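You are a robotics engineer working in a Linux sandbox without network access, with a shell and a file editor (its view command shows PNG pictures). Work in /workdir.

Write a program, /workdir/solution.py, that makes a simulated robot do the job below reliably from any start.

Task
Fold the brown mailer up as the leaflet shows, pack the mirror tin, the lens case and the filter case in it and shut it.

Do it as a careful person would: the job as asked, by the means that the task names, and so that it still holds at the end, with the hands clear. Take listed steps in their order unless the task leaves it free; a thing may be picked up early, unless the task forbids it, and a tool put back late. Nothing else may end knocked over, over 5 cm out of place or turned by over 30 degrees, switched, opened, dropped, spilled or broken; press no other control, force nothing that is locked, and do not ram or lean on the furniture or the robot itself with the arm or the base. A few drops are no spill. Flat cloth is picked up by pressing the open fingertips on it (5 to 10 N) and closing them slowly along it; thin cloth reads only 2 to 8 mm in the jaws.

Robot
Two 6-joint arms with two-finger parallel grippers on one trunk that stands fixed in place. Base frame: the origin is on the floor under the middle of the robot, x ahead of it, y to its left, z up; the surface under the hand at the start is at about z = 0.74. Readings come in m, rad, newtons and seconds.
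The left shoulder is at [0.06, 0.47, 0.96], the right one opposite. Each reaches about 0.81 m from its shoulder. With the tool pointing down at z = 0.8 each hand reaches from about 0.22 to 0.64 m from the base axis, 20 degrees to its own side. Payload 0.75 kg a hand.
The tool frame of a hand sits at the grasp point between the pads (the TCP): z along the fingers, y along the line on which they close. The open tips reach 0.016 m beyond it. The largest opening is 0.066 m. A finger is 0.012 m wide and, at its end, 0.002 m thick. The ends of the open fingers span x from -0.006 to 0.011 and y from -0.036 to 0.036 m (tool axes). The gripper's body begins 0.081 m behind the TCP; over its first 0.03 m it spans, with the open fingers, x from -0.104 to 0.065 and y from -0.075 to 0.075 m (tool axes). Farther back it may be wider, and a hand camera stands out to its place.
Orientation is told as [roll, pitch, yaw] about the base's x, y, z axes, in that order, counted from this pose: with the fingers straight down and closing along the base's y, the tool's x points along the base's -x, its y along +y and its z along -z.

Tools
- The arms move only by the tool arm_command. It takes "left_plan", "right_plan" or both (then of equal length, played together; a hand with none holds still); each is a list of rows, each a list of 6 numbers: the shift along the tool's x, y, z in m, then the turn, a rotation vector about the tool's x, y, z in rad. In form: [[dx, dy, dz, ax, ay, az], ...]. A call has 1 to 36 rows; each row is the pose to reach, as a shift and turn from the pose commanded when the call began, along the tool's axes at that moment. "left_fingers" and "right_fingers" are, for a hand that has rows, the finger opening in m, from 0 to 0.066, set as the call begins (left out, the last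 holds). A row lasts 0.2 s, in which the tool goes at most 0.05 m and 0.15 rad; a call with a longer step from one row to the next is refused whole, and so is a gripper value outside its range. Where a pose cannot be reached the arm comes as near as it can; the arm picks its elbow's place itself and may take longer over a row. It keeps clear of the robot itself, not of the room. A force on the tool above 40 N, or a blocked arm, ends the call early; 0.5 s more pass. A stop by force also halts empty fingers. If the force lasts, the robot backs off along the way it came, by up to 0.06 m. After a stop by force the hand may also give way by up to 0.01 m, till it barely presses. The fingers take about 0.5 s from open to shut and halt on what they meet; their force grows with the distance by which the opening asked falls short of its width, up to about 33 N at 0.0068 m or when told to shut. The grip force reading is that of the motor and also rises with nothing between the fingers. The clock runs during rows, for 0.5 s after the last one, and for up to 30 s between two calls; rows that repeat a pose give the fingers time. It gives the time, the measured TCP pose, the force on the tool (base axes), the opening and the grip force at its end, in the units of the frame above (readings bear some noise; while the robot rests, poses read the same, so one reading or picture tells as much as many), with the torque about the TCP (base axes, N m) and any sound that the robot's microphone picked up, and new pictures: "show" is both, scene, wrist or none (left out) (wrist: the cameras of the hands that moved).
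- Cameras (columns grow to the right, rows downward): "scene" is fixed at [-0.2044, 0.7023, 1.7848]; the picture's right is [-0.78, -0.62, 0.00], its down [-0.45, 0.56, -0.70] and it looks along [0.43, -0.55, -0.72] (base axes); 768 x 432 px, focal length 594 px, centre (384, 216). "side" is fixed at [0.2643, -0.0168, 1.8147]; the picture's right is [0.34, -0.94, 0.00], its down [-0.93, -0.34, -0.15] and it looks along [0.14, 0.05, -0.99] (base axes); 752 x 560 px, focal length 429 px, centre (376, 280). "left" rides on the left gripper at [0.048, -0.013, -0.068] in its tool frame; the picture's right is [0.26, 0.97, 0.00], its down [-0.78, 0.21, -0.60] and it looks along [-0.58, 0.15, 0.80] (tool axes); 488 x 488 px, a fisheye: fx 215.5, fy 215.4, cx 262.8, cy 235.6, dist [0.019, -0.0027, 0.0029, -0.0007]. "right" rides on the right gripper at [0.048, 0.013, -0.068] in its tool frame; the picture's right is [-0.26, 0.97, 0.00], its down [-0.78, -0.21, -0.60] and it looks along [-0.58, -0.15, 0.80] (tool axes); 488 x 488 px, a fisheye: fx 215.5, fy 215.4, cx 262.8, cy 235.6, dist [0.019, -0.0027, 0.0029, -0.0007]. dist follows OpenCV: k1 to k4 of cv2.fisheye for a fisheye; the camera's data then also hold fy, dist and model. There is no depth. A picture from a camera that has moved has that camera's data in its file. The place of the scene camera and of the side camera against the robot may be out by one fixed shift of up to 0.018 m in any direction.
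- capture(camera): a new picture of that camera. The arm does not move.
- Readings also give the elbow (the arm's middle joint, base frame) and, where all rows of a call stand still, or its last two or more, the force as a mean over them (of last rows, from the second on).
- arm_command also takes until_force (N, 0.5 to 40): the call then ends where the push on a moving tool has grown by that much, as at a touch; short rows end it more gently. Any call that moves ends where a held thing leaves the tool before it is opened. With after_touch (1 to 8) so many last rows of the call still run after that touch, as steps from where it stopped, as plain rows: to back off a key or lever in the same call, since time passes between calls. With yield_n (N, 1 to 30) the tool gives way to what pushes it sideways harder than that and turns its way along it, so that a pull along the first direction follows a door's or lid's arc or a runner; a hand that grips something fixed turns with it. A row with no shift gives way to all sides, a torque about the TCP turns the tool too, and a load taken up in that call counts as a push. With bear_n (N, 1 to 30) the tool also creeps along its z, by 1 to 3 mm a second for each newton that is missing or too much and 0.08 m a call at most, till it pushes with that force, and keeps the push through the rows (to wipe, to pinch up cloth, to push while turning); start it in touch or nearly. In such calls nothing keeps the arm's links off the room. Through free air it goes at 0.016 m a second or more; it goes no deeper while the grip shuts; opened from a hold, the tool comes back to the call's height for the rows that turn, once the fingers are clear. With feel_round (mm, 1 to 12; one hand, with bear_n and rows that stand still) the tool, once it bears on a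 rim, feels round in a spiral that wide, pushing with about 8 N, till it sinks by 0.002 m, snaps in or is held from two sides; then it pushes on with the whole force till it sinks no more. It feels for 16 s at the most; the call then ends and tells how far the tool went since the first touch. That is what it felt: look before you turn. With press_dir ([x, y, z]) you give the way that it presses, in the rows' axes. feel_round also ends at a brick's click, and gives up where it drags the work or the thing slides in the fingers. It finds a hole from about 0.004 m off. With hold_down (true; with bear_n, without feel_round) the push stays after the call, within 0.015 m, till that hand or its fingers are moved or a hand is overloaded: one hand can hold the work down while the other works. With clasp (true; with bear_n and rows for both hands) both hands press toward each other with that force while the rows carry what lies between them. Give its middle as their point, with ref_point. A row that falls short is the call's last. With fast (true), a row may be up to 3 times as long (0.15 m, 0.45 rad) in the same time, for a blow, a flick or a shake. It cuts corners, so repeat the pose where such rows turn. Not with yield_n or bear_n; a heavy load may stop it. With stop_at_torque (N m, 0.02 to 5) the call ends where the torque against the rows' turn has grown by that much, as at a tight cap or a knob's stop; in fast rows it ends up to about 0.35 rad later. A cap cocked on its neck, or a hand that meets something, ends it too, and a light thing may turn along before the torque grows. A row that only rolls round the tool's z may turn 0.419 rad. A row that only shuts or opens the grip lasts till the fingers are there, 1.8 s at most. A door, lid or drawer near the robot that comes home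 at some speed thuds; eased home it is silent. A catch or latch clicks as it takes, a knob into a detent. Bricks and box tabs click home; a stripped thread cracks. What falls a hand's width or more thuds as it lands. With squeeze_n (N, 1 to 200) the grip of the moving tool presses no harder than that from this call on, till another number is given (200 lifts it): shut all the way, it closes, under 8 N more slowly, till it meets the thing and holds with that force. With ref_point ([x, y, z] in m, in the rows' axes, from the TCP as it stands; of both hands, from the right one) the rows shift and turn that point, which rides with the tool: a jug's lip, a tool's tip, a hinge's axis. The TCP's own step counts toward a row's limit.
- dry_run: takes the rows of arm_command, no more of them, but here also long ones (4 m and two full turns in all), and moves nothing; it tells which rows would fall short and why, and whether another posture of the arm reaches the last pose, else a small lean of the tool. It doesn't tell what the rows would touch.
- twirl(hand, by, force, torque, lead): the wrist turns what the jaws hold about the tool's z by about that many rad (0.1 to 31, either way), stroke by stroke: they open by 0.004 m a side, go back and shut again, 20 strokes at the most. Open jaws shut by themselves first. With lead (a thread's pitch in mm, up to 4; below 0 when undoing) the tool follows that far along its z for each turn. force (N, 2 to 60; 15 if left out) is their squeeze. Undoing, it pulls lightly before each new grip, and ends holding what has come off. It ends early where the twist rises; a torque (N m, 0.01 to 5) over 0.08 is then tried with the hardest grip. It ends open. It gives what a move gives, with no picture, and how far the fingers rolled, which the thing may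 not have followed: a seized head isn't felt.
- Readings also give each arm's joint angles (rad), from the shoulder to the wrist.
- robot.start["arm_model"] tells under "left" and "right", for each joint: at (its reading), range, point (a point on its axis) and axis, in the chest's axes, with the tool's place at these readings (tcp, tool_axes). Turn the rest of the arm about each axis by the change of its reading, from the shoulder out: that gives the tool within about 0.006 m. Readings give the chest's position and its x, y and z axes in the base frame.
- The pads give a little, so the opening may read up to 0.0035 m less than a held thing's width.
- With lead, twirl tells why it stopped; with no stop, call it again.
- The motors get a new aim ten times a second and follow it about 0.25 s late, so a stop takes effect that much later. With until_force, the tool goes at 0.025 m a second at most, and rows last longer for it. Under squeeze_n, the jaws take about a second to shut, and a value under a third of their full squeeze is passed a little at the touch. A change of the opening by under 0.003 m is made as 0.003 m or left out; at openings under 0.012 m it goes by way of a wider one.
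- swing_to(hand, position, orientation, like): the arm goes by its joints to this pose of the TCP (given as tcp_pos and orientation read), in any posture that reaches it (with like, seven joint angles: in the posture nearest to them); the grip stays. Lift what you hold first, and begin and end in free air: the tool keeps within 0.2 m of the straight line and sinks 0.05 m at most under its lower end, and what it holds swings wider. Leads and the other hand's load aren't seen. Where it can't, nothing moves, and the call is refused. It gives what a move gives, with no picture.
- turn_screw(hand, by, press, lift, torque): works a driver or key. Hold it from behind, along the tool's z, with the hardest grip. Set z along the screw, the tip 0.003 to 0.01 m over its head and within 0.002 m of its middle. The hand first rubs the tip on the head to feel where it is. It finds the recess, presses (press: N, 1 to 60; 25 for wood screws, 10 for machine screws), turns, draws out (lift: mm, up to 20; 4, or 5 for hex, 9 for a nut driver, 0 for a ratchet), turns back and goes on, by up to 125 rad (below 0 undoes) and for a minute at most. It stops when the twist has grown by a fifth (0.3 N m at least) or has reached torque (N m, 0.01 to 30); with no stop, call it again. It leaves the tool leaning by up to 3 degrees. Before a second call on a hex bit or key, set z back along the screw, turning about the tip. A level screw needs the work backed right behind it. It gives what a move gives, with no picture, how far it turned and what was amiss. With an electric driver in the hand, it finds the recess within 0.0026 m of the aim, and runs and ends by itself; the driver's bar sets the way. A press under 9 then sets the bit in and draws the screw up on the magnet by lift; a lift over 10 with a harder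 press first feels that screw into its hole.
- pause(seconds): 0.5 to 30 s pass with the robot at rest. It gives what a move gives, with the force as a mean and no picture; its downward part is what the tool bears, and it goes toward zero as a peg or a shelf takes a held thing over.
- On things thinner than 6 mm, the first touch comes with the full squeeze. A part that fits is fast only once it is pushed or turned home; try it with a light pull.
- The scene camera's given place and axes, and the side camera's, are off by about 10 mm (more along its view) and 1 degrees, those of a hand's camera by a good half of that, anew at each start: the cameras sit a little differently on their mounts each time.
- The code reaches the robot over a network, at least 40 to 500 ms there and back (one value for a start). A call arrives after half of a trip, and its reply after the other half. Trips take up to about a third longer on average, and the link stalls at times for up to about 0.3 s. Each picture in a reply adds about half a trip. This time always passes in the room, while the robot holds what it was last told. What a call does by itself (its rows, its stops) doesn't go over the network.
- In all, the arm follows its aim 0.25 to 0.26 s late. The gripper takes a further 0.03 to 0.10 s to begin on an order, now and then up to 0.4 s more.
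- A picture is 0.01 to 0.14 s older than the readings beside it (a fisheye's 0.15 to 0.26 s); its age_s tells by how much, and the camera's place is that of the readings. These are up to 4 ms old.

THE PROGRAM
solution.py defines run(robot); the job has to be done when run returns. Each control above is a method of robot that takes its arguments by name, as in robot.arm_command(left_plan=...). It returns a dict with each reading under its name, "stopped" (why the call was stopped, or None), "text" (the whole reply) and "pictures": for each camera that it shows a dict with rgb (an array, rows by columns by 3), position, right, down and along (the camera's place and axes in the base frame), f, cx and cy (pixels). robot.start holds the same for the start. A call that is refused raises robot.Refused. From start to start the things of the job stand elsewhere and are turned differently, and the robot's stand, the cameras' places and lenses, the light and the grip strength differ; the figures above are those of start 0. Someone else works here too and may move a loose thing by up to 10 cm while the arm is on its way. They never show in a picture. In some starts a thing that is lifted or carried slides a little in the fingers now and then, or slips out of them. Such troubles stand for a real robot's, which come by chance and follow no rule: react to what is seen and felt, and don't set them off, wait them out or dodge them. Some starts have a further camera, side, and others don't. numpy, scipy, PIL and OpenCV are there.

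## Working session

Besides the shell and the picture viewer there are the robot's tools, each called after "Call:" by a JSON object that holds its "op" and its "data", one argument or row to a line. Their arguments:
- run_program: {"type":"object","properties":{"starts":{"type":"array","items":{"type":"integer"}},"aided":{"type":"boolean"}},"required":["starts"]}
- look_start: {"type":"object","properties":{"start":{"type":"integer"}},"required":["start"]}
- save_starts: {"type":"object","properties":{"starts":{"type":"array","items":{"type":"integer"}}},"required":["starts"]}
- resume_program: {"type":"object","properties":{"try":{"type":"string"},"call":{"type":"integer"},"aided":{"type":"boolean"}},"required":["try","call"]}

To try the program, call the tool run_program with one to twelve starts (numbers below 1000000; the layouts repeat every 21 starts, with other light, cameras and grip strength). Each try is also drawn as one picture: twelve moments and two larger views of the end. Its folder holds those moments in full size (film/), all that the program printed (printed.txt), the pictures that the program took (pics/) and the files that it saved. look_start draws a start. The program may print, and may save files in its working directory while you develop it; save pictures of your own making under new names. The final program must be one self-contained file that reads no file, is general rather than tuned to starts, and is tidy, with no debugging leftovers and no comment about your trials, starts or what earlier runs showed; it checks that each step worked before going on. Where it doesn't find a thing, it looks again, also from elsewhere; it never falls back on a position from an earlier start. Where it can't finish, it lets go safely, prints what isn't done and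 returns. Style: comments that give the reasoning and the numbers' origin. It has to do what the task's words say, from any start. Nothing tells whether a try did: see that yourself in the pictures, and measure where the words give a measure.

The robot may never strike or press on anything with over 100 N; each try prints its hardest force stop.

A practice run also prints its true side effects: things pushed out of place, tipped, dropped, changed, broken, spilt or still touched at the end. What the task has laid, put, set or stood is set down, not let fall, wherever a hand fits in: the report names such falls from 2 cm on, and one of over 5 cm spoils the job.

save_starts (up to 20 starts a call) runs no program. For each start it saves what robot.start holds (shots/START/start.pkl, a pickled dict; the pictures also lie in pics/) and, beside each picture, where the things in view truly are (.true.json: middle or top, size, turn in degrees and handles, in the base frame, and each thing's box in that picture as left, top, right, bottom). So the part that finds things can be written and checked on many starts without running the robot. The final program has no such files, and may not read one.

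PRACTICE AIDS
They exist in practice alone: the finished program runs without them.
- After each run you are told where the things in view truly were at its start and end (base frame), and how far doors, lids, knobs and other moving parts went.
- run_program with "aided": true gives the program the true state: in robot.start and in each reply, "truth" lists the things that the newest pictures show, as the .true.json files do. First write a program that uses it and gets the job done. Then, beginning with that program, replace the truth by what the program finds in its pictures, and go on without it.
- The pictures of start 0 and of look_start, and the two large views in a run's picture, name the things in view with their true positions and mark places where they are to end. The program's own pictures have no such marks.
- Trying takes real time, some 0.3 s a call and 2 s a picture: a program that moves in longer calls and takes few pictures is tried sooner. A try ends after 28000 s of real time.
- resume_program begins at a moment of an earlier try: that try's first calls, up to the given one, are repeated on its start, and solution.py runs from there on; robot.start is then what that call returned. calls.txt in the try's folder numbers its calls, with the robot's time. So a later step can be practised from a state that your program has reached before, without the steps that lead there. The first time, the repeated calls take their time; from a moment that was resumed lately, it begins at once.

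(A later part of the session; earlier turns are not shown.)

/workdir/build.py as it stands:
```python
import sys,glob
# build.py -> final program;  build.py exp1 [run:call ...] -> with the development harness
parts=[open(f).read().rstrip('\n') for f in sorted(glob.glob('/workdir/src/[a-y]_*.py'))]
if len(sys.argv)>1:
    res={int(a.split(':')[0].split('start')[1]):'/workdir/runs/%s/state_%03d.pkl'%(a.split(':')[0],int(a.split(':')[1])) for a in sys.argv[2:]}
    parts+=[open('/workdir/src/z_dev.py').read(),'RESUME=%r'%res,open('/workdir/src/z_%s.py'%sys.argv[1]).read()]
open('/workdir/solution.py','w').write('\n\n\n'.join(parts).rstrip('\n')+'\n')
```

```bash
cd /workdir; for s in 57 61 62 63 64 65 66 67 68 69; do echo "== $s"; grep -n -B3 -A3 'TROUBLE\|STOP\|HEARD\|HELD' runs/073_start$s/log.txt | cut -c1-170; grep inside runs/073_start$s/log.txt | tail -1; done
```

```text
== 57
49-395 1036s fold_wing r 390 -1 -86 f92 b89 l-9 lfe90 lbe90 lo90 lt90 li90 rfe90 rbe90 rw91 ro90 rt90 ri90 |  
50-411 1065s fold_wing l 388 -3 -86 f92 b90 l-11 lfe90 lbe90 lw92 lo90 lt90 li90 rfe90 rbe90 rw91 ro90 rt90 ri90 |  
51-422 1097s fold_tuck l 390 -2 -88 f92 b90 l-7 t49 lfe90 lbe90 lw92 lo90 lt90 li90 rfe90 rbe90 rw91 ro90 rt90 ri90 |  
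52:  STOP 429 shut_lid:1468 stopped in row 4 (left hand): the held thing left the tool; the commanded pose is now the measured one
53-441 1134s shut_lid l 390 -4 -91 f90 b91 l87 t89 lfe90 lbe90 lw92 lo90 lt90 li90 rfe90 rbe90 rw91 ro90 rt90 ri90 |  
  inside {'lens': [50.0, 23.0], 'filt': [2.0, -3.0], 'mirr': [-51.0, 20.0]} 
== 61
50-398 1018s draw_to_end r 396 0 -88 f92 b88 lfe90 lbe90 lo90 lt90 li90 rfe90 rbe90 rw-3 ro90 rt90 ri90 |  
51-  inside {'lens': [50.0, 23.0], 'mirr': [-50.0, 20.0]} 
52-  filt1 [380.0, -380.0, 0.0] 0.77
53:  TROUBLE 404 the filter case is not in the fingers ['put_in', '__enter__', 'carrying']
54-409 1051s put_in l 396 1 -88 f92 b88 lfe90 lbe90 lo90 lt90 li90 rfe90 rbe90 rw-3 ro90 rt90 ri90 |  
55-  inside {'lens': [50.0, 25.0], 'mirr': [-50.0, 20.0]} 
56-  filt1 [382.0, -456.0, 0.0] 0.56
  inside {'lens': [49.0, 23.0], 'filt': [1.0, 1.0], 'mirr': [-51.0, 20.0]} 
== 62
22-108 321s fold_back r 319 -1 -91 b85 l12 rw17 |  
23-111 329s drag l 383 0 -90 b82 l11 rw17 |  
24-119 346s crease_front r 387 1 -90 f3 b77 l11 rw17 |  
25:  STOP 125 crease_front:1073 stopped in row 4 (right hand): the held thing left the tool; the commanded pose is now the measured one
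26-132 368s crease_front r 388 2 -90 f15 b77 l11 rw17 |  
27-140 387s lift_front r 389 2 -90 f46 b76 l10 rw17 |  
28-150 423s fold_front r 395 2 -88 f95 b76 l11 lfe-30 rfe-30 rw17 |  
  inside {'lens': [50.0, 22.0], 'filt': [3.0, -1.0], 'mirr': [-46.0, 23.0]} 
== 63
52-418 1109s fold_wing r 391 -1 -86 f92 b90 lfe90 lbe90 lo90 lt90 li90 rfe90 rbe90 rw93 ro90 rt90 ri90 |  
53-434 1138s fold_wing l 391 -3 -86 f92 b91 l-3 lfe90 lbe90 lw89 lo90 lt90 li90 rfe90 rbe90 rw93 ro90 rt90 ri90 |  
54-445 1171s fold_tuck l 395 -3 -88 f92 b91 t50 lfe90 lbe90 lw89 lo90 lt90 li90 rfe90 rbe90 rw93 ro90 rt90 ri90 |  
55:  STOP 451 shut_lid:1468 stopped in row 3 (left hand): the held thing left the tool; the commanded pose is now the measured one
56-463 1207s shut_lid l 393 -4 -89 f90 b91 l86 t89 lfe90 lbe90 lw89 lo90 lt90 li90 rfe90 rbe90 rw93 ro90 rt90 ri90 |  
  inside {'lens': [50.0, 24.0], 'filt': [2.0, -1.0], 'mirr': [-51.0, 20.0]} 
== 64
5-  filt1 [472.0, -194.0, 138.0] 0.73
6-30 89s park l 331 103 -130  |  
7-  mirr1 [320.0, 324.0, 0.0] 0.60
8:  TROUBLE 34 the mirror tin is not in the fingers ['park', '__enter__', 'carrying']
9-39 111s park l 331 102 -130  |  
10-  mirr1 [392.0, 326.0, 0.0] 0.59
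11-  mirr1 [392.0, 324.0, 0.0] 0.59
--
57-440 1199s fold_wing r 394 9 -90 f92 b91 lfe90 lbe90 lo90 lt90 li90 rfe90 rbe90 rw95 ro90 rt90 ri90 |  
58-456 1230s fold_wing l 392 7 -90 f92 b91 l-3 lfe90 lbe90 lw96 lo90 lt90 li90 rfe90 rbe90 rw95 ro90 rt90 ri90 |  
59-467 1264s fold_tuck l 394 -0 -92 f92 b91 t49 lfe90 lbe90 lw96 lo90 lt90 li90 rfe90 rbe90 rw95 ro90 rt90 ri90 |  
60:  STOP 473 shut_lid:1468 stopped in row 3 (left hand): the held thing left the tool; the commanded pose is now the measured one
61-485 1302s shut_lid l 391 -1 -93 f91 b91 l87 t78 lfe90 lbe90 lw96 lo90 lt90 li90 rfe90 rbe90 rw95 ro90 rt90 ri90 |  
  inside {'lens': [51.0, 24.0], 'filt': [-1.0, 2.0], 'mirr': [-49.0, 21.0]} 
== 65
  inside {'lens': [46.0, 21.0], 'filt': [-1.0, -0.0], 'mirr': [-50.0, 21.0]} 
== 66
57-435 1238s fold_wing r 400 2 -93 f92 b89 l-8 lfe90 lbe90 lo90 lt90 li90 rfe90 rbe90 rw94 ro90 rt90 ri90 |  
58-451 1271s fold_wing l 399 1 -94 f92 b90 l-9 lfe90 lbe90 lw92 lo90 lt90 li90 rfe90 rbe90 rw94 ro90 rt90 ri90 |  
59-462 1306s fold_tuck l 401 1 -95 f91 b90 l-6 t49 lfe90 lbe90 lw92 lo90 lt90 li90 rfe90 rbe90 rw94 ro90 rt90 ri90 |  
60:  STOP 468 shut_lid:1468 stopped in row 2 (left hand): the held thing left the tool; the commanded pose is now the measured one
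61-480 1345s shut_lid l 399 1 -95 f90 b91 l88 t89 lfe90 lbe90 lw92 lo90 lt90 li90 rfe90 rbe90 rw94 ro90 rt90 ri90 |  
  inside {'lens': [49.0, 22.0], 'filt': [2.0, -2.0], 'mirr': [-50.0, 21.0]} 
== 67
18-89 261s lift_back r 320 -1 -87 b39 rw15 |   0.9
19-99 301s fold_back r 320 -1 -87 b84 l14 rw16 |  
20-102 309s drag r 386 1 -90 b82 l13 rw16 |  
21:  STOP 108 crease_front:1073 stopped in row 4 (right hand): the held thing left the tool; the commanded pose is now the measured one
22-115 333s crease_front r 387 1 -90 f12 b76 l12 rw16 |  
23-123 353s lift_front r 389 1 -88 f45 b76 l12 rw16 |  
24-132 389s fold_front r 396 3 -87 f94 b76 l12 lfe-26 rfe-27 rw16 |  
--
55-446 1178s fold_wing l 398 -0 -89 f92 b91 lfe90 lbe90 lw94 lo90 lt90 li90 rfe90 rbe90 rw80 ro90 rt90 ri90 |  
56-457 1212s fold_tuck l 401 0 -91 f92 b91 t51 lfe90 lbe90 lw94 lo90 lt90 li90 rfe90 rbe90 rw80 ro90 rt90 ri90 |  
57-470 1239s fold_wing r 401 1 -91 f92 b91 t51 lfe90 lbe90 lw94 lo90 lt90 li90 rfe90 rbe90 rw99 ro90 rt90 ri90 |  
58:  STOP 476 shut_lid:1468 stopped in row 4 (left hand): the held thing left the tool; the commanded pose is now the measured one
59:  STOP 477 shut_lid:1468 stopped in row 3 (left hand): the held thing left the tool; the commanded pose is now the measured one
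60-489 1278s shut_lid l 400 -1 -92 f90 b91 l87 t89 lfe90 lbe90 lw94 lo90 lt90 li90 rfe90 rbe90 rw99 ro90 rt90 ri90 |  
  inside {'lens': [49.0, 22.0], 'filt': [1.0, -3.0], 'mirr': [-51.0, 20.0]} 
== 68
3-  mirr18 [320.0, 356.0, 0.0] 0.60
4-19 64s survey 12 0.9 1.7 400 123 -126  |  
5-  filt1 [404.0, -164.0, 39.0] 0.75
6:  TROUBLE 23 the filter case is not in the fingers ['park', '__enter__', 'carrying']
7-28 87s park l 400 123 -126  |  
8-  filt1 [362.0, -104.0, 36.0] 0.68
9-  filt1 [364.0, -106.0, 36.0] 0.77
  inside {'lens': [50.0, 21.0], 'filt': [1.0, -3.0], 'mirr': [-52.0, 20.0]} 
== 69
13-  mirr16 [438.0, 364.0, 0.0] 0.50
14-64 176s survey 24 1.3 2.3 316 2 -91  |  
15-73 200s crease_wing r 316 2 -91 rw13 |  
16:  STOP 78 lift_back:1038 stopped in row 9 (right hand): the force on the tool passed its limit at 40 N (the readings are from after the stop); the commande
17:  TROUBLE 78 a hand met too much force ['lift_back', 'go', 'move']
18-87 232s lift_back r 317 1 -91 rw14 |  
19-96 257s crease_wing r 315 1 -91 rw22 |  
20-106 285s lift_back r 316 1 -91 b39 t-3 rw23 |   0.92
--
38-338 858s roll_side l 410 2 -89 f92 b87 l-9 lfe90 lbe90 lo90 lt90 li90 rfe90 rbe90 ro90 rt90 ri90 |  
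39-345 877s seat_side l 410 2 -89 f92 b88 l-9 lfe90 lbe90 lo90 lt90 li90 rfe90 rbe90 ro90 rt90 ri90 |  
40-  mirr1 [438.0, 358.0, 0.0] 0.56
41:  TROUBLE 349 the mirror tin is not in the fingers ['put_in', '__enter__', 'carrying']
42-354 900s put_in l 410 3 -89 f92 b87 l-9 lfe90 lbe90 lw3 lo90 lt90 li90 rfe90 rbe90 ro90 rt90 ri90 |  
43-  inside {} 
44-364 924s carry r 390 -0 -90 f92 b87 l-9 lfe90 lbe90 lw3 lo90 lt90 li90 rfe90 rbe90 ro90 rt90 ri90 |  
--
62-473 1202s fold_wing l 386 -15 -87 f92 b92 lfe90 lbe90 lw8 lo90 lt90 li90 rfe90 rbe90 rw93 ro90 rt90 ri90 |  
63-489 1231s fold_wing l 386 -18 -87 f93 b91 lfe90 lbe90 lw92 lo90 lt90 li90 rfe90 rbe90 rw93 ro90 rt90 ri90 |  
64-501 1265s fold_tuck l 389 -19 -89 f92 b91 t48 lfe90 lbe90 lw92 lo90 lt90 li90 rfe90 rbe90 rw93 ro90 rt90 ri90 |  
65:  STOP 507 shut_lid:1468 stopped in row 3 (left hand): the held thing left the tool; the commanded pose is now the measured one
66-519 1301s shut_lid l 384 -20 -89 f90 b91 l87 t89 lfe90 lbe90 lw92 lo90 lt90 li90 rfe90 rbe90 rw93 ro90 rt90 ri90 |  
  inside {'lens': [50.0, 23.0], 'filt': [-1.0, 1.0], 'mirr': [-50.0, 20.0]} 
```

```bash
cd /workdir; python3 build.py; python3 -m pyflakes solution.py 2>/dev/null; python3 -c "import ast;ast.parse(open('solution.py').read())"; wc -l solution.py; awk 'length>125' solution.py; grep -n "open(\|pickle\|truth\|Dev\.\|print(" solution.py; sed -n '/^class Plan/,/^def find_blank/p' solution.py; cp solution.py tmp/final_074.py
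```

```text
1906 solution.py
        doubt = sum(min(abs(state[name] - expected[name]), 40) * 3 if name in loose else 200 * (state[name] != expected[name])
        held = {name: angle for hand in HANDS if state[hand + ' outer'] > 75 for name, angle in side_wall(hand, LOCKED).items()}
        guesses = sorted((moved(guess, x=x, y=y, yaw=yaw) for (x, y, yaw), guess in product(shifts, guesses)), key=merit)[-8:]
472:def footprint(state, to_pixel, shape):
653:        return sum(card[footprint(state, view.project, card.shape) > 0].sum() for view, card in zip(views, cards)) - doubt
790:        shape = footprint(flat_mailer(0, 0, yaw), lambda p: p[..., 1::-1] / plan.step + 56, (113, 113))
1628:            print(f'A step was broken off: {trouble}.')
1714:            swept |= footprint(moved, plan.cell, swept.shape) > 0
1723:        bare |= footprint(self.mailer, plan.cell, bare.shape) > 0
1889:                print(f'Held up at {stages[0][0]}: {trouble}.')
1906:    print(f'Not done: {", ".join(not_done)}.' if not_done else 'The mailer is folded, packed and shut.')
class Plan:
    """The table from above, put together from views."""
    X, Y = (60, 820), (-620, 720)

    def __init__(self, views, step, height, dark=DARK):
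        self.step, self.points = step, grid(self.X, self.Y, step, TABLE + height)
        self.layers = A([sample(view.maps, view.project(self.points)) for view in views])
        # The view that spends most pixels on a cell counts by far the most. Those by a finger are of no sure colour.
        # A case's shaded side is as dark as a finger, but blue or red.
        warm, rosy, light = np.moveaxis(self.layers, -1, 0)
        clear = light > np.where((warm < -.55) | (rosy > .45), dark - 1, dark)
        self.weights = A([cv2.erode(np.float32(cells), np.ones((3, 3))) for cells in clear])
        for view, weights in zip(views, self.weights):
            rays = view.pose[0] - self.points
            weights *= (1e5 * rays[..., 2] / np.linalg.norm(rays, axis=-1) ** 3) ** 2

    def mean(self, feature):
        """A feature of the colours, over the views that see each cell; 0 where none does."""
        total = sum(feature(*np.moveaxis(layer, -1, 0)) * weights for layer, weights in zip(self.layers, self.weights))
        return np.float32(total / (self.weights.sum(0) + 1e-12))

    def cell(self, points):
        """Column and row."""
        return (points[..., 1::-1] - [self.Y[0], self.X[0]]) / self.step

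    def best(self, scores):
        """The best of {turn: map of scores}, as x, y, turn, score."""
        turn = max(scores, key=lambda turn: scores[turn].max())
        i = np.unravel_index(scores[turn].argmax(), scores[turn].shape)
        return *self.points[i][:2], turn, scores[turn][i]


def find_blank(views):
```

Call:
{"op": "run_program", "data": {
  "starts": [70,71,72,73,74,75,76,77,78,79]
}}

```text
start 70: the program ran to its end; ended at 1124 s after 440 calls; force stops 0; side effects: none; picture: runs/074_start70/film.png
truly, at the start (base frame, m): brown mailer middle [0.421, -0.027, 0.741], turned -141.0 degrees; mirror tin middle [0.344, 0.378, 0.748], turned -19.0 degrees; brown mailer inside top [0.423, -0.03, 0.743], turned -141.0 degrees; lens case middle [0.269, 0.122, 0.748], turned -24.0 degrees; filter case middle [0.405, -0.331, 0.748], turned -143.0 degrees; brown mailer right front ear middle [0.284, -0.036, 0.741], turned to -0.0 degrees (shut 90.0, open 0.0); brown mailer right wall top middle [0.3, -0.124, 0.741], turned to -0.0 degrees (shut 90.0, open 0.0); brown mailer right outer wall middle [0.325, -0.104, 0.741], turned to -0.0 degrees (shut 90.0, open 0.0); brown mailer right inner wall middle [0.276, -0.144, 0.741], turned to -0.0 degrees (shut 90.0, open 0.0); brown mailer right back ear middle [0.383, -0.159, 0.741], turned to 0.0 degrees (shut 90.0, open 0.0); brown mailer front wall middle [0.37, 0.035, 0.741], turned to 0.0 degrees (shut 90.0, open 0.0); brown mailer left front ear middle [0.459, 0.105, 0.741], turned to -0.0 degrees (shut 90.0, open 0.0); brown mailer back wall middle [0.471, -0.09, 0.741], turned to -0.0 degrees (shut 90.0, open 0.0); brown mailer right lid wing middle [0.441, -0.216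, 0.741], turned to 0.0 degrees (shut 90.0, open 0.0); brown mailer left outer wall middle [0.516, 0.05, 0.741], turned to -0.0 degrees (shut 90.0, open 0.0); brown mailer left wall top middle [0.541, 0.07, 0.741], turned to -0.0 degrees (shut 90.0, open 0.0)
truly, at the end (base frame, m): brown mailer middle [0.399, -0.001, 0.741], turned -91.0 degrees; mirror tin middle [0.421, 0.05, 0.751], turned 172.0 degrees; brown mailer inside top [0.403, -0.001, 0.743], turned -91.0 degrees; lens case middle [0.422, -0.05, 0.751], turned -179.0 degrees; filter case middle [0.4, 0.0, 0.751], turned 0.0 degrees; brown mailer right wall top middle [0.398, -0.091, 0.799], turned to 94.8 degrees (shut 90.0, open 0.0); brown mailer left wall top middle [0.4, 0.09, 0.799], turned to 91.9 degrees (shut 90.0, open 0.0); brown mailer right outer wall middle [0.398, -0.094, 0.771], turned to 89.5 degrees (shut 90.0, open 0.0); brown mailer right lid wing middle [0.4, -0.081, 0.776], turned to 93.5 degrees (shut 90.0, open 0.0); brown mailer left outer wall middle [0.4, 0.093, 0.771], turned to 89.5 degrees (shut 90.0, open 0.0); brown mailer right inner wall middle [0.398, -0.087, 0.771], turned to 84.4 degrees (shut 90.0, open 0.0); brown mailer right front ear middle [0.369, -0.09, 0.769], turned to 89.4 degrees (shut 90.0, open 0.0); brown mailer left lid wing middle [0.401, 0.08, 0.776], turned to 93.7 degrees (shut 90.0, open 0.0); brown mailer left inner wall middle [0.4, 0.086, 0.771], turned to 87.4 degrees (shut 90.0, open 0.0); brown mailer left back ear middle [0.429, 0.089, 0.769], turned to 89.5 degrees (shut 90.0, open 0.0); brown mailer left front ear middle [0.371, 0.09, 0.769], turned to 89.4 degrees (shut 90.0, open 0.0)
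truly, parts that move: brown mailer right front ear turns from 90 (shut) to 0 (open) degrees: -0 at the start, -46.1 to 172 on the way, 89.4 at the end; brown mailer right wall top turns from 90 (shut) to 0 (open) degrees: -0 at the start, -0.1 to 99.3 on the way, 94.8 at the end; brown mailer right outer wall turns from 90 (shut) to 0 (open) degrees: -0 at the start, -0.1 to 90.5 on the way, 89.5 at the end; brown mailer right inner wall turns from 90 (shut) to 0 (open) degrees: -0 at the start, -0 to 108.4 on the way, 84.4 at the end; brown mailer right back ear turns from 90 (shut) to 0 (open) degrees: 0 at the start, -11.5 to 172 on the way, 89.4 at the end; brown mailer front wall turns from 90 (shut) to 0 (open) degrees: 0 at the start, 0 to 153 on the way, 89.2 at the end; brown mailer left front ear turns from 90 (shut) to 0 (open) degrees: -0 at the start, -46.1 to 172 on the way, 89.4 at the end; brown mailer back wall turns from 90 (shut) to 0 (open) degrees: -0 at the start, -0 to 91.3 on the way, 91.2 at the end
The mailer is folded, packed and shut.

start 71: the program ran to its end; ended at 1206 s after 455 calls; force stops 0; side effects: none; picture: runs/074_start71/film.png
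truly, at the start (base frame, m): brown mailer middle [0.382, -0.003, 0.741], turned 72.0 degrees; mirror tin middle [0.336, 0.495, 0.748], turned 94.0 degrees; brown mailer inside top [0.378, -0.002, 0.743], turned 72.0 degrees; lens case middle [0.593, 0.3, 0.748], turned 130.0 degrees; filter case middle [0.523, -0.168, 0.748], turned 146.0 degrees; brown mailer left outer wall middle [0.343, -0.119, 0.741], turned to -0.0 degrees (shut 90.0, open 0.0); brown mailer back wall middle [0.305, 0.023, 0.741], turned to -0.0 degrees (shut 90.0, open 0.0); brown mailer left back ear middle [0.271, -0.085, 0.741], turned to 0.0 degrees (shut 90.0, open 0.0); brown mailer left wall top middle [0.333, -0.15, 0.741], turned to -0.0 degrees (shut 90.0, open 0.0); brown mailer front wall middle [0.458, -0.028, 0.741], turned to 0.0 degrees (shut 90.0, open 0.0); brown mailer left front ear middle [0.421, -0.134, 0.741], turned to -0.0 degrees (shut 90.0, open 0.0); brown mailer left inner wall middle [0.323, -0.18, 0.741], turned to -0.0 degrees (shut 90.0, open 0.0); brown mailer right inner wall middle [0.44, 0.174, 0.741], turned to -0.0 degrees (shut 90.0, open 0.0); brown mailer left lid wing middle [0.198, -0.05, 0.741], turned to 0.0 degrees (shut 90.0, open 0.0); brown mailer lid middle [0.23, 0.047, 0.741], turned to -0.0 degrees (shut 90.0, open 0.0); brown mailer right outer wall middle [0.42, 0.114, 0.741], turned to -0.0 degrees (shut 90.0, open 0.0)
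truly, at the end (base frame, m): brown mailer middle [0.389, -0.003, 0.741], turned -94.0 degrees; mirror tin middle [0.411, 0.046, 0.751], turned -89.0 degrees; brown mailer inside top [0.393, -0.003, 0.743], turned -94.0 degrees; lens case middle [0.407, -0.054, 0.751], turned -2.0 degrees; filter case middle [0.388, -0.005, 0.751], turned -3.0 degrees; brown mailer left wall top middle [0.395, 0.087, 0.799], turned to 93.4 degrees (shut 90.0, open 0.0); brown mailer right wall top middle [0.383, -0.093, 0.799], turned to 94.2 degrees (shut 90.0, open 0.0); brown mailer left outer wall middle [0.395, 0.09, 0.771], turned to 89.5 degrees (shut 90.0, open 0.0); brown mailer right outer wall middle [0.383, -0.096, 0.771], turned to 89.5 degrees (shut 90.0, open 0.0); brown mailer left front ear middle [0.366, 0.089, 0.769], turned to 89.4 degrees (shut 90.0, open 0.0); brown mailer right lid wing middle [0.385, -0.084, 0.776], turned to 93.9 degrees (shut 90.0, open 0.0); brown mailer left lid wing middle [0.395, 0.077, 0.776], turned to 94.0 degrees (shut 90.0, open 0.0); brown mailer left inner wall middle [0.395, 0.083, 0.771], turned to 85.9 degrees (shut 90.0, open 0.0); brown mailer right inner wall middle [0.383, -0.089, 0.771], turned to 85.1 degrees (shut 90.0, open 0.0); brown mailer right back ear middle [0.411, -0.095, 0.769], turned to 89.5 degrees (shut 90.0, open 0.0); brown mailer left back ear middle [0.423, 0.085, 0.769], turned to 89.5 degrees (shut 90.0, open 0.0)
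truly, parts that move: brown mailer left outer wall turns from 90 (shut) to 0 (open) degrees: -0 at the start, -0.2 to 90.5 on the way, 89.5 at the end; brown mailer back wall turns from 90 (shut) to 0 (open) degrees: -0 at the start, -0 to 91.3 on the way, 91.2 at the end; brown mailer left back ear turns from 90 (shut) to 0 (open) degrees: 0 at the start, -11.9 to 172 on the way, 89.5 at the end; brown mailer left wall top turns from 90 (shut) to 0 (open) degrees: -0 at the start, -0.2 to 99.7 on the way, 93.4 at the end; brown mailer front wall turns from 90 (shut) to 0 (open) degrees: 0 at the start, 0 to 147.4 on the way, 89.3 at the end; brown mailer left front ear turns from 90 (shut) to 0 (open) degrees: -0 at the start, -25.8 to 172 on the way, 89.4 at the end; brown mailer left inner wall turns from 90 (shut) to 0 (open) degrees: -0 at the start, -0 to 108.5 on the way, 85.9 at the end; brown mailer right inner wall turns from 90 (shut) to 0 (open) degrees: -0 at the start, -0 to 109 on the way, 85.1 at the end
The mailer is folded, packed and shut.

start 72: the program ran to its end; ended at 1185 s after 467 calls; force stops 1, the hardest at 40 N; side effects: none; picture: runs/074_start72/film.png
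truly, at the start (base frame, m): brown mailer middle [0.367, 0.065, 0.741], turned -97.0 degrees; mirror tin middle [0.365, 0.356, 0.748], turned 42.0 degrees; brown mailer inside top [0.371, 0.064, 0.743], turned -97.0 degrees; lens case middle [0.554, 0.258, 0.748], turned -77.0 degrees; filter case middle [0.257, -0.204, 0.748], turned 59.0 degrees; brown mailer right front ear middle [0.275, -0.037, 0.741], turned to -0.0 degrees (shut 90.0, open 0.0); brown mailer right outer wall middle [0.352, -0.057, 0.741], turned to -0.0 degrees (shut 90.0, open 0.0); brown mailer right wall top middle [0.349, -0.089, 0.741], turned to -0.0 degrees (shut 90.0, open 0.0); brown mailer right inner wall middle [0.345, -0.12, 0.741], turned to -0.0 degrees (shut 90.0, open 0.0); brown mailer front wall middle [0.287, 0.074, 0.741], turned to 0.0 degrees (shut 90.0, open 0.0); brown mailer right back ear middle [0.432, -0.056, 0.741], turned to 0.0 degrees (shut 90.0, open 0.0); brown mailer back wall middle [0.447, 0.055, 0.741], turned to -0.0 degrees (shut 90.0, open 0.0); brown mailer right lid wing middle [0.513, -0.056, 0.741], turned to 0.0 degrees (shut 90.0, open 0.0); brown mailer left inner wall middle [0.389, 0.25, 0.741], turned to -0.0 degrees (shut 90.0, open 0.0); brown mailer left front ear middle [0.302, 0.186, 0.741], turned to -0.0 degrees (shut 90.0, open 0.0); brown mailer left wall top middle [0.385, 0.219, 0.741], turned to -0.0 degrees (shut 90.0, open 0.0)
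truly, at the end (base frame, m): brown mailer middle [0.406, 0.005, 0.741], turned -91.0 degrees; mirror tin middle [0.428, 0.056, 0.751], turned -123.0 degrees; brown mailer inside top [0.41, 0.005, 0.743], turned -91.0 degrees; lens case middle [0.425, -0.043, 0.751], turned 89.0 degrees; filter case middle [0.406, 0.004, 0.751], turned 178.0 degrees; brown mailer right wall top middle [0.403, -0.085, 0.799], turned to 94.0 degrees (shut 90.0, open 0.0); brown mailer left wall top middle [0.408, 0.095, 0.799], turned to 92.0 degrees (shut 90.0, open 0.0); brown mailer right outer wall middle [0.403, -0.089, 0.771], turned to 89.5 degrees (shut 90.0, open 0.0); brown mailer left outer wall middle [0.408, 0.098, 0.771], turned to 89.5 degrees (shut 90.0, open 0.0); brown mailer right lid wing middle [0.405, -0.076, 0.776], turned to 93.4 degrees (shut 90.0, open 0.0); brown mailer right inner wall middle [0.403, -0.082, 0.771], turned to 85.3 degrees (shut 90.0, open 0.0); brown mailer left lid wing middle [0.409, 0.085, 0.776], turned to 93.7 degrees (shut 90.0, open 0.0); brown mailer left inner wall middle [0.408, 0.091, 0.771], turned to 87.3 degrees (shut 90.0, open 0.0); brown mailer right back ear middle [0.432, -0.086, 0.769], turned to 89.5 degrees (shut 90.0, open 0.0); brown mailer right front ear middle [0.374, -0.084, 0.769], turned to 89.6 degrees (shut 90.0, open 0.0); brown mailer left front ear middle [0.379, 0.096, 0.769], turned to 89.4 degrees (shut 90.0, open 0.0)
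truly, parts that move: brown mailer right front ear turns from 90 (shut) to 0 (open) degrees: -0 at the start, -37.9 to 172 on the way, 89.6 at the end; brown mailer right outer wall turns from 90 (shut) to 0 (open) degrees: -0 at the start, -0.1 to 90.5 on the way, 89.5 at the end; brown mailer right wall top turns from 90 (shut) to 0 (open) degrees: -0 at the start, -0.1 to 99.2 on the way, 94 at the end; brown mailer right inner wall turns from 90 (shut) to 0 (open) degrees: -0 at the start, -0 to 109.4 on the way, 85.3 at the end; brown mailer front wall turns from 90 (shut) to 0 (open) degrees: 0 at the start, 0 to 150.9 on the way, 89.2 at the end; brown mailer right back ear turns from 90 (shut) to 0 (open) degrees: 0 at the start, -11 to 172 on the way, 89.5 at the end; brown mailer back wall turns from 90 (shut) to 0 (open) degrees: -0 at the start, -0 to 91.3 on the way, 91.2 at the end; brown mailer right lid wing turns from 90 (shut) to 0 (open) degrees: 0 at the start, -21 to 172 on the way, 93.4 at the end
A step was broken off: a hand met too much force.
The mailer is folded, packed and shut.

start 73: the program ran to its end; ended at 1179 s after 462 calls; force stops 0; side effects: none; picture: runs/074_start73/film.png
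truly, at the start (base frame, m): brown mailer middle [0.385, -0.022, 0.741], turned -46.0 degrees; mirror tin middle [0.328, 0.214, 0.748], turned 29.0 degrees; brown mailer inside top [0.388, -0.019, 0.743], turned -46.0 degrees; lens case middle [0.337, 0.366, 0.748], turned -14.0 degrees; filter case middle [0.5, -0.262, 0.748], turned 92.0 degrees; brown mailer front wall middle [0.327, -0.078, 0.741], turned to 0.0 degrees (shut 90.0, open 0.0); brown mailer left front ear middle [0.25, 0.004, 0.741], turned to -0.0 degrees (shut 90.0, open 0.0); brown mailer left lid wing middle [0.428, 0.163, 0.741], turned to 0.0 degrees (shut 90.0, open 0.0); brown mailer left back ear middle [0.363, 0.114, 0.741], turned to 0.0 degrees (shut 90.0, open 0.0); brown mailer left outer wall middle [0.299, 0.066, 0.741], turned to -0.0 degrees (shut 90.0, open 0.0); brown mailer right front ear middle [0.406, -0.158, 0.741], turned to -0.0 degrees (shut 90.0, open 0.0); brown mailer left inner wall middle [0.255, 0.112, 0.741], turned to -0.0 degrees (shut 90.0, open 0.0); brown mailer left wall top middle [0.277, 0.089, 0.741], turned to -0.0 degrees (shut 90.0, open 0.0); brown mailer back wall middle [0.443, 0.034, 0.741], turned to -0.0 degrees (shut 90.0, open 0.0); brown mailer right outer wall middle [0.47, -0.11, 0.741], turned to -0.0 degrees (shut 90.0, open 0.0); brown mailer lid middle [0.499, 0.089, 0.741], turned to -0.0 degrees (shut 90.0, open 0.0)
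truly, at the end (base frame, m): brown mailer middle [0.401, -0.003, 0.741], turned -93.0 degrees; mirror tin middle [0.423, 0.049, 0.751], turned -107.0 degrees; lens case middle [0.419, -0.054, 0.751], turned 176.0 degrees; filter case middle [0.398, -0.003, 0.751], turned 178.0 degrees; brown mailer left wall top middle [0.406, 0.087, 0.799], turned to 91.8 degrees (shut 90.0, open 0.0); brown mailer right wall top middle [0.397, -0.093, 0.799], turned to 94.8 degrees (shut 90.0, open 0.0); brown mailer left outer wall middle [0.406, 0.091, 0.771], turned to 89.5 degrees (shut 90.0, open 0.0); brown mailer right outer wall middle [0.396, -0.096, 0.771], turned to 89.5 degrees (shut 90.0, open 0.0); brown mailer right lid wing middle [0.398, -0.083, 0.776], turned to 93.8 degrees (shut 90.0, open 0.0); brown mailer left lid wing middle [0.406, 0.078, 0.776], turned to 93.4 degrees (shut 90.0, open 0.0); brown mailer left inner wall middle [0.405, 0.083, 0.771], turned to 87.5 degrees (shut 90.0, open 0.0); brown mailer right back ear middle [0.425, -0.094, 0.769], turned to 89.5 degrees (shut 90.0, open 0.0); brown mailer right inner wall middle [0.397, -0.089, 0.771], turned to 84.4 degrees (shut 90.0, open 0.0); brown mailer left front ear middle [0.376, 0.089, 0.769], turned to 89.4 degrees (shut 90.0, open 0.0); brown mailer left back ear middle [0.434, 0.086, 0.769], turned to 89.5 degrees (shut 90.0, open 0.0); brown mailer lid middle [0.401, -0.003, 0.797], turned to 91.5 degrees (shut 90.0, open 0.0)
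truly, parts that move: brown mailer front wall turns from 90 (shut) to 0 (open) degrees: 0 at the start, 0 to 153.4 on the way, 89.3 at the end; brown mailer left front ear turns from 90 (shut) to 0 (open) degrees: -0 at the start, -47.5 to 172 on the way, 89.4 at the end; brown mailer left lid wing turns from 90 (shut) to 0 (open) degrees: 0 at the start, -0.8 to 172 on the way, 93.4 at the end; brown mailer left back ear turns from 90 (shut) to 0 (open) degrees: 0 at the start, -11.4 to 172 on the way, 89.5 at the end; brown mailer left outer wall turns from 90 (shut) to 0 (open) degrees: -0 at the start, -0.2 to 90.5 on the way, 89.5 at the end; brown mailer right front ear turns from 90 (shut) to 0 (open) degrees: -0 at the start, -47.5 to 172 on the way, 89.5 at the end; brown mailer left inner wall turns from 90 (shut) to 0 (open) degrees: -0 at the start, -0 to 109 on the way, 87.5 at the end; brown mailer left wall top turns from 90 (shut) to 0 (open) degrees: -0 at the start, -0.4 to 99.8 on the way, 91.8 at the end
The mailer is folded, packed and shut.

start 74: the program ran to its end; ended at 1287 s after 460 calls; force stops 0; side effects: none; picture: runs/074_start74/film.png
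truly, at the start (base frame, m): brown mailer middle [0.241, 0.065, 0.741], turned -104.0 degrees; mirror tin middle [0.336, 0.46, 0.748], turned -21.0 degrees; brown mailer inside top [0.245, 0.064, 0.743], turned -104.0 degrees; lens case middle [0.431, 0.274, 0.748], turned -173.0 degrees; filter case middle [0.382, -0.246, 0.748], turned -178.0 degrees; brown mailer lid middle [0.396, 0.026, 0.741], turned to -0.0 degrees (shut 90.0, open 0.0); brown mailer back wall middle [0.319, 0.045, 0.741], turned to -0.0 degrees (shut 90.0, open 0.0); brown mailer right lid wing middle [0.37, -0.074, 0.741], turned to 0.0 degrees (shut 90.0, open 0.0); brown mailer right back ear middle [0.29, -0.063, 0.741], turned to 0.0 degrees (shut 90.0, open 0.0); brown mailer tuck flap middle [0.468, 0.007, 0.741], turned to -0.0 degrees (shut 90.0, open 0.0); brown mailer left inner wall middle [0.287, 0.246, 0.741], turned to -0.0 degrees (shut 90.0, open 0.0); brown mailer right outer wall middle [0.211, -0.054, 0.741], turned to -0.0 degrees (shut 90.0, open 0.0); brown mailer left lid wing middle [0.421, 0.126, 0.741], turned to 0.0 degrees (shut 90.0, open 0.0); brown mailer left wall top middle [0.279, 0.215, 0.741], turned to -0.0 degrees (shut 90.0, open 0.0); brown mailer left back ear middle [0.345, 0.155, 0.741], turned to 0.0 degrees (shut 90.0, open 0.0); brown mailer right wall top middle [0.203, -0.085, 0.741], turned to -0.0 degrees (shut 90.0, open 0.0)
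truly, at the end (base frame, m): brown mailer middle [0.398, -0.004, 0.741], turned -88.0 degrees; mirror tin middle [0.419, 0.047, 0.751], turned 162.0 degrees; lens case middle [0.418, -0.052, 0.751], turned 3.0 degrees; filter case middle [0.396, -0.005, 0.751], turned 1.0 degrees; brown mailer right wall top middle [0.401, -0.094, 0.799], turned to 94.9 degrees (shut 90.0, open 0.0); brown mailer left wall top middle [0.396, 0.087, 0.799], turned to 92.2 degrees (shut 90.0, open 0.0); brown mailer right outer wall middle [0.401, -0.097, 0.771], turned to 89.5 degrees (shut 90.0, open 0.0); brown mailer right lid wing middle [0.401, -0.084, 0.776], turned to 94.6 degrees (shut 90.0, open 0.0); brown mailer right inner wall middle [0.401, -0.09, 0.771], turned to 84.4 degrees (shut 90.0, open 0.0); brown mailer left outer wall middle [0.395, 0.09, 0.771], turned to 89.5 degrees (shut 90.0, open 0.0); brown mailer right back ear middle [0.429, -0.093, 0.769], turned to 89.5 degrees (shut 90.0, open 0.0); brown mailer left lid wing middle [0.397, 0.077, 0.776], turned to 94.4 degrees (shut 90.0, open 0.0); brown mailer left inner wall middle [0.396, 0.083, 0.771], turned to 87.1 degrees (shut 90.0, open 0.0); brown mailer left back ear middle [0.424, 0.087, 0.769], turned to 89.5 degrees (shut 90.0, open 0.0); brown mailer left front ear middle [0.366, 0.086, 0.769], turned to 89.4 degrees (shut 90.0, open 0.0); brown mailer lid middle [0.398, -0.004, 0.797], turned to 91.5 degrees (shut 90.0, open 0.0)
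truly, parts that move: brown mailer lid turns from 90 (shut) to 0 (open) degrees: -0 at the start, -25.2 to 91.5 on the way, 91.5 at the end; brown mailer back wall turns from 90 (shut) to 0 (open) degrees: -0 at the start, -0 to 91.3 on the way, 91.2 at the end; brown mailer right lid wing turns from 90 (shut) to 0 (open) degrees: 0 at the start, -20.1 to 172 on the way, 94.6 at the end; brown mailer right back ear turns from 90 (shut) to 0 (open) degrees: 0 at the start, -23.9 to 172 on the way, 89.5 at the end; brown mailer tuck flap turns from 90 (shut) to 0 (open) degrees: -0 at the start, -1.2 to 122.5 on the way, 88.1 at the end; brown mailer left inner wall turns from 90 (shut) to 0 (open) degrees: -0 at the start, -0 to 110.5 on the way, 87.1 at the end; brown mailer right outer wall turns from 90 (shut) to 0 (open) degrees: -0 at the start, -0 to 90.5 on the way, 89.5 at the end; brown mailer left lid wing turns from 90 (shut) to 0 (open) degrees: 0 at the start, 0 to 172 on the way, 94.4 at the end
The mailer is folded, packed and shut.

start 75: the program ran to its end; ended at 1273 s after 502 calls; force stops 0; side effects: none; picture: runs/074_start75/film.png
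truly, at the start (base frame, m): brown mailer middle [0.469, 0.025, 0.741], turned 49.0 degrees; mirror tin middle [0.349, 0.326, 0.748], turned -52.0 degrees; brown mailer inside top [0.466, 0.027, 0.743], turned 49.0 degrees; lens case middle [0.531, 0.273, 0.748], turned 27.0 degrees; filter case middle [0.402, -0.314, 0.748], turned -90.0 degrees; brown mailer left back ear middle [0.335, -0.008, 0.741], turned to 0.0 degrees (shut 90.0, open 0.0); brown mailer left wall top middle [0.367, -0.092, 0.741], turned to -0.0 degrees (shut 90.0, open 0.0); brown mailer left lid wing middle [0.28, 0.051, 0.741], turned to 0.0 degrees (shut 90.0, open 0.0); brown mailer left inner wall middle [0.347, -0.116, 0.741], turned to -0.0 degrees (shut 90.0, open 0.0); brown mailer left outer wall middle [0.388, -0.068, 0.741], turned to -0.0 degrees (shut 90.0, open 0.0); brown mailer right lid wing middle [0.416, 0.207, 0.741], turned to 0.0 degrees (shut 90.0, open 0.0); brown mailer tuck flap middle [0.291, 0.178, 0.741], turned to -0.0 degrees (shut 90.0, open 0.0); brown mailer lid middle [0.348, 0.129, 0.741], turned to -0.0 degrees (shut 90.0, open 0.0); brown mailer back wall middle [0.408, 0.078, 0.741], turned to -0.0 degrees (shut 90.0, open 0.0); brown mailer left front ear middle [0.455, -0.112, 0.741], turned to -0.0 degrees (shut 90.0, open 0.0); brown mailer right back ear middle [0.483, 0.161, 0.741], turned to 0.0 degrees (shut 90.0, open 0.0)
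truly, at the end (base frame, m): brown mailer middle [0.402, -0.013, 0.741], turned -93.0 degrees; mirror tin middle [0.422, 0.041, 0.751], turned 160.0 degrees; brown mailer inside top [0.406, -0.013, 0.743], turned -93.0 degrees; lens case middle [0.422, -0.063, 0.751], turned -91.0 degrees; filter case middle [0.401, -0.011, 0.751], turned -4.0 degrees; brown mailer right wall top middle [0.398, -0.103, 0.799], turned to 94.8 degrees (shut 90.0, open 0.0); brown mailer left wall top middle [0.407, 0.077, 0.799], turned to 92.7 degrees (shut 90.0, open 0.0); brown mailer right outer wall middle [0.397, -0.106, 0.771], turned to 89.5 degrees (shut 90.0, open 0.0); brown mailer left outer wall middle [0.407, 0.081, 0.771], turned to 89.5 degrees (shut 90.0, open 0.0); brown mailer right lid wing middle [0.399, -0.093, 0.776], turned to 93.5 degrees (shut 90.0, open 0.0); brown mailer right inner wall middle [0.398, -0.099, 0.771], turned to 84.5 degrees (shut 90.0, open 0.0); brown mailer left lid wing middle [0.407, 0.068, 0.776], turned to 91.8 degrees (shut 90.0, open 0.0); brown mailer left inner wall middle [0.406, 0.074, 0.771], turned to 86.6 degrees (shut 90.0, open 0.0); brown mailer left front ear middle [0.377, 0.079, 0.769], turned to 89.5 degrees (shut 90.0, open 0.0); brown mailer right front ear middle [0.368, -0.101, 0.769], turned to 89.4 degrees (shut 90.0, open 0.0); brown mailer left back ear middle [0.435, 0.076, 0.769], turned to 89.5 degrees (shut 90.0, open 0.0)
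truly, parts that move: brown mailer left back ear turns from 90 (shut) to 0 (open) degrees: 0 at the start, -11.3 to 172 on the way, 89.5 at the end; brown mailer left wall top turns from 90 (shut) to 0 (open) degrees: -0 at the start, -0.1 to 99.8 on the way, 92.7 at the end; brown mailer left lid wing turns from 90 (shut) to 0 (open) degrees: 0 at the start, -0.4 to 172 on the way, 91.8 at the end; brown mailer left inner wall turns from 90 (shut) to 0 (open) degrees: -0 at the start, -0 to 108.8 on the way, 86.6 at the end; brown mailer left outer wall turns from 90 (shut) to 0 (open) degrees: -0 at the start, -0.2 to 90.5 on the way, 89.5 at the end; brown mailer right lid wing turns from 90 (shut) to 0 (open) degrees: 0 at the start, -20.5 to 172 on the way, 93.5 at the end; brown mailer tuck flap turns from 90 (shut) to 0 (open) degrees: -0 at the start, -0 to 118.5 on the way, 88 at the end; brown mailer lid turns from 90 (shut) to 0 (open) degrees: -0 at the start, -30.6 to 91.5 on the way, 91.5 at the end
The mailer is folded, packed and shut.

start 76: the program ran to its end; ended at 1275 s after 449 calls; force stops 0; side effects: none; picture: runs/074_start76/film.png
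truly, at the start (base frame, m): brown mailer middle [0.395, 0.006, 0.741], turned 80.0 degrees; mirror tin middle [0.311, 0.278, 0.748], turned 133.0 degrees; brown mailer inside top [0.391, 0.007, 0.743], turned 80.0 degrees; lens case middle [0.576, 0.226, 0.748], turned -42.0 degrees; filter case middle [0.296, -0.397, 0.748], turned -165.0 degrees; brown mailer left outer wall middle [0.374, -0.115, 0.741], turned to -0.0 degrees (shut 90.0, open 0.0); brown mailer left back ear middle [0.298, -0.091, 0.741], turned to 0.0 degrees (shut 90.0, open 0.0); brown mailer left wall top middle [0.369, -0.147, 0.741], turned to -0.0 degrees (shut 90.0, open 0.0); brown mailer left inner wall middle [0.364, -0.178, 0.741], turned to -0.0 degrees (shut 90.0, open 0.0); brown mailer left front ear middle [0.454, -0.118, 0.741], turned to -0.0 degrees (shut 90.0, open 0.0); brown mailer back wall middle [0.316, 0.02, 0.741], turned to -0.0 degrees (shut 90.0, open 0.0); brown mailer left lid wing middle [0.22, -0.068, 0.741], turned to 0.0 degrees (shut 90.0, open 0.0); brown mailer front wall middle [0.474, -0.008, 0.741], turned to 0.0 degrees (shut 90.0, open 0.0); brown mailer lid middle [0.238, 0.033, 0.741], turned to -0.0 degrees (shut 90.0, open 0.0); brown mailer right back ear middle [0.337, 0.13, 0.741], turned to 0.0 degrees (shut 90.0, open 0.0); brown mailer tuck flap middle [0.164, 0.046, 0.741], turned to -0.0 degrees (shut 90.0, open 0.0)
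truly, at the end (base frame, m): brown mailer middle [0.408, -0.002, 0.741], turned -91.0 degrees; mirror tin middle [0.427, 0.051, 0.751], turned -3.0 degrees; brown mailer inside top [0.412, -0.002, 0.743], turned -91.0 degrees; lens case middle [0.431, -0.052, 0.751], turned -180.0 degrees; filter case middle [0.409, -0.004, 0.751], turned -2.0 degrees; brown mailer left wall top middle [0.409, 0.088, 0.799], turned to 93.2 degrees (shut 90.0, open 0.0); brown mailer right wall top middle [0.407, -0.092, 0.799], turned to 94.1 degrees (shut 90.0, open 0.0); brown mailer left outer wall middle [0.409, 0.091, 0.771], turned to 89.5 degrees (shut 90.0, open 0.0); brown mailer right outer wall middle [0.407, -0.096, 0.771], turned to 89.6 degrees (shut 90.0, open 0.0); brown mailer left lid wing middle [0.41, 0.078, 0.776], turned to 93.6 degrees (shut 90.0, open 0.0); brown mailer left inner wall middle [0.409, 0.084, 0.771], turned to 86.1 degrees (shut 90.0, open 0.0); brown mailer right lid wing middle [0.408, -0.083, 0.776], turned to 94.7 degrees (shut 90.0, open 0.0); brown mailer right inner wall middle [0.407, -0.089, 0.771], turned to 85.2 degrees (shut 90.0, open 0.0); brown mailer right back ear middle [0.435, -0.093, 0.769], turned to 89.6 degrees (shut 90.0, open 0.0); brown mailer left back ear middle [0.438, 0.087, 0.769], turned to 89.5 degrees (shut 90.0, open 0.0); brown mailer left front ear middle [0.38, 0.088, 0.769], turned to 89.5 degrees (shut 90.0, open 0.0)
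truly, parts that move: brown mailer left outer wall turns from 90 (shut) to 0 (open) degrees: -0 at the start, -0.2 to 90.6 on the way, 89.5 at the end; brown mailer left back ear turns from 90 (shut) to 0 (open) degrees: 0 at the start, -13 to 172 on the way, 89.5 at the end; brown mailer left wall top turns from 90 (shut) to 0 (open) degrees: -0 at the start, -0.1 to 99.5 on the way, 93.2 at the end; brown mailer left inner wall turns from 90 (shut) to 0 (open) degrees: -0 at the start, -0 to 108.4 on the way, 86.1 at the end; brown mailer left front ear turns from 90 (shut) to 0 (open) degrees: -0 at the start, -44.5 to 172 on the way, 89.5 at the end; brown mailer back wall turns from 90 (shut) to 0 (open) degrees: -0 at the start, -0 to 91.3 on the way, 91.2 at the end; brown mailer left lid wing turns from 90 (shut) to 0 (open) degrees: 0 at the start, 0 to 172 on the way, 93.6 at the end; brown mailer front wall turns from 90 (shut) to 0 (open) degrees: 0 at the start, 0 to 152.6 on the way, 89.2 at the end
The mailer is folded, packed and shut.

start 77: the program ran to its end; ended at 1376 s after 465 calls; force stops 0; side effects: none; picture: runs/074_start77/film.png
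truly, at the start (base frame, m): brown mailer middle [0.399, 0.007, 0.741], turned 146.0 degrees; mirror tin middle [0.523, 0.163, 0.748], turned -172.0 degrees; brown mailer inside top [0.397, 0.004, 0.743], turned 146.0 degrees; lens case middle [0.298, 0.235, 0.748], turned 153.0 degrees; filter case middle [0.369, -0.279, 0.748], turned 66.0 degrees; brown mailer right wall top middle [0.271, 0.094, 0.741], turned to -0.0 degrees (shut 90.0, open 0.0); brown mailer right inner wall middle [0.245, 0.112, 0.741], turned to -0.0 degrees (shut 90.0, open 0.0); brown mailer right outer wall middle [0.298, 0.076, 0.741], turned to -0.0 degrees (shut 90.0, open 0.0); brown mailer lid middle [0.31, -0.125, 0.741], turned to -0.0 degrees (shut 90.0, open 0.0); brown mailer right lid wing middle [0.224, -0.067, 0.741], turned to 0.0 degrees (shut 90.0, open 0.0); brown mailer back wall middle [0.354, -0.059, 0.741], turned to -0.0 degrees (shut 90.0, open 0.0); brown mailer right back ear middle [0.262, 0.005, 0.741], turned to 0.0 degrees (shut 90.0, open 0.0); brown mailer right front ear middle [0.351, 0.136, 0.741], turned to -0.0 degrees (shut 90.0, open 0.0); brown mailer tuck flap middle [0.268, -0.187, 0.741], turned to -0.0 degrees (shut 90.0, open 0.0); brown mailer left lid wing middle [0.395, -0.183, 0.741], turned to 0.0 degrees (shut 90.0, open 0.0); brown mailer left back ear middle [0.448, -0.121, 0.741], turned to 0.0 degrees (shut 90.0, open 0.0)
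truly, at the end (base frame, m): brown mailer middle [0.412, -0.004, 0.741], turned -95.0 degrees; mirror tin middle [0.436, 0.047, 0.751], turned 31.0 degrees; brown mailer inside top [0.416, -0.005, 0.743], turned -95.0 degrees; lens case middle [0.431, -0.055, 0.751], turned -2.0 degrees; filter case middle [0.409, -0.004, 0.751], turned 174.0 degrees; brown mailer right wall top middle [0.404, -0.094, 0.799], turned to 94.6 degrees (shut 90.0, open 0.0); brown mailer left wall top middle [0.42, 0.085, 0.799], turned to 92.3 degrees (shut 90.0, open 0.0); brown mailer right outer wall middle [0.404, -0.098, 0.771], turned to 89.5 degrees (shut 90.0, open 0.0); brown mailer left outer wall middle [0.421, 0.089, 0.771], turned to 89.5 degrees (shut 90.0, open 0.0); brown mailer right back ear middle [0.432, -0.097, 0.769], turned to 89.5 degrees (shut 90.0, open 0.0); brown mailer right lid wing middle [0.406, -0.084, 0.776], turned to 94.5 degrees (shut 90.0, open 0.0); brown mailer left front ear middle [0.391, 0.088, 0.769], turned to 89.4 degrees (shut 90.0, open 0.0); brown mailer right inner wall middle [0.404, -0.09, 0.771], turned to 84.7 degrees (shut 90.0, open 0.0); brown mailer left lid wing middle [0.42, 0.076, 0.776], turned to 93.5 degrees (shut 90.0, open 0.0); brown mailer left inner wall middle [0.42, 0.082, 0.771], turned to 87.0 degrees (shut 90.0, open 0.0); brown mailer right front ear middle [0.375, -0.091, 0.769], turned to 89.4 degrees (shut 90.0, open 0.0)
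truly, parts that move: brown mailer right wall top turns from 90 (shut) to 0 (open) degrees: -0 at the start, -0.2 to 98.1 on the way, 94.6 at the end; brown mailer right inner wall turns from 90 (shut) to 0 (open) degrees: -0 at the start, -0 to 108.7 on the way, 84.7 at the end; brown mailer right outer wall turns from 90 (shut) to 0 (open) degrees: -0 at the start, -0 to 90.6 on the way, 89.5 at the end; brown mailer lid turns from 90 (shut) to 0 (open) degrees: -0 at the start, -28.8 to 91.5 on the way, 91.5 at the end; brown mailer right lid wing turns from 90 (shut) to 0 (open) degrees: 0 at the start, -20.1 to 172 on the way, 94.5 at the end; brown mailer back wall turns from 90 (shut) to 0 (open) degrees: -0 at the start, -0 to 91.3 on the way, 91.2 at the end; brown mailer right back ear turns from 90 (shut) to 0 (open) degrees: 0 at the start, -11.3 to 172 on the way, 89.5 at the end; brown mailer right front ear turns from 90 (shut) to 0 (open) degrees: -0 at the start, -47.9 to 172 on the way, 89.4 at the end
The mailer is folded, packed and shut.

start 78: the program ran to its end; ended at 1158 s after 455 calls; force stops 0; side effects: none; picture: runs/074_start78/film.png
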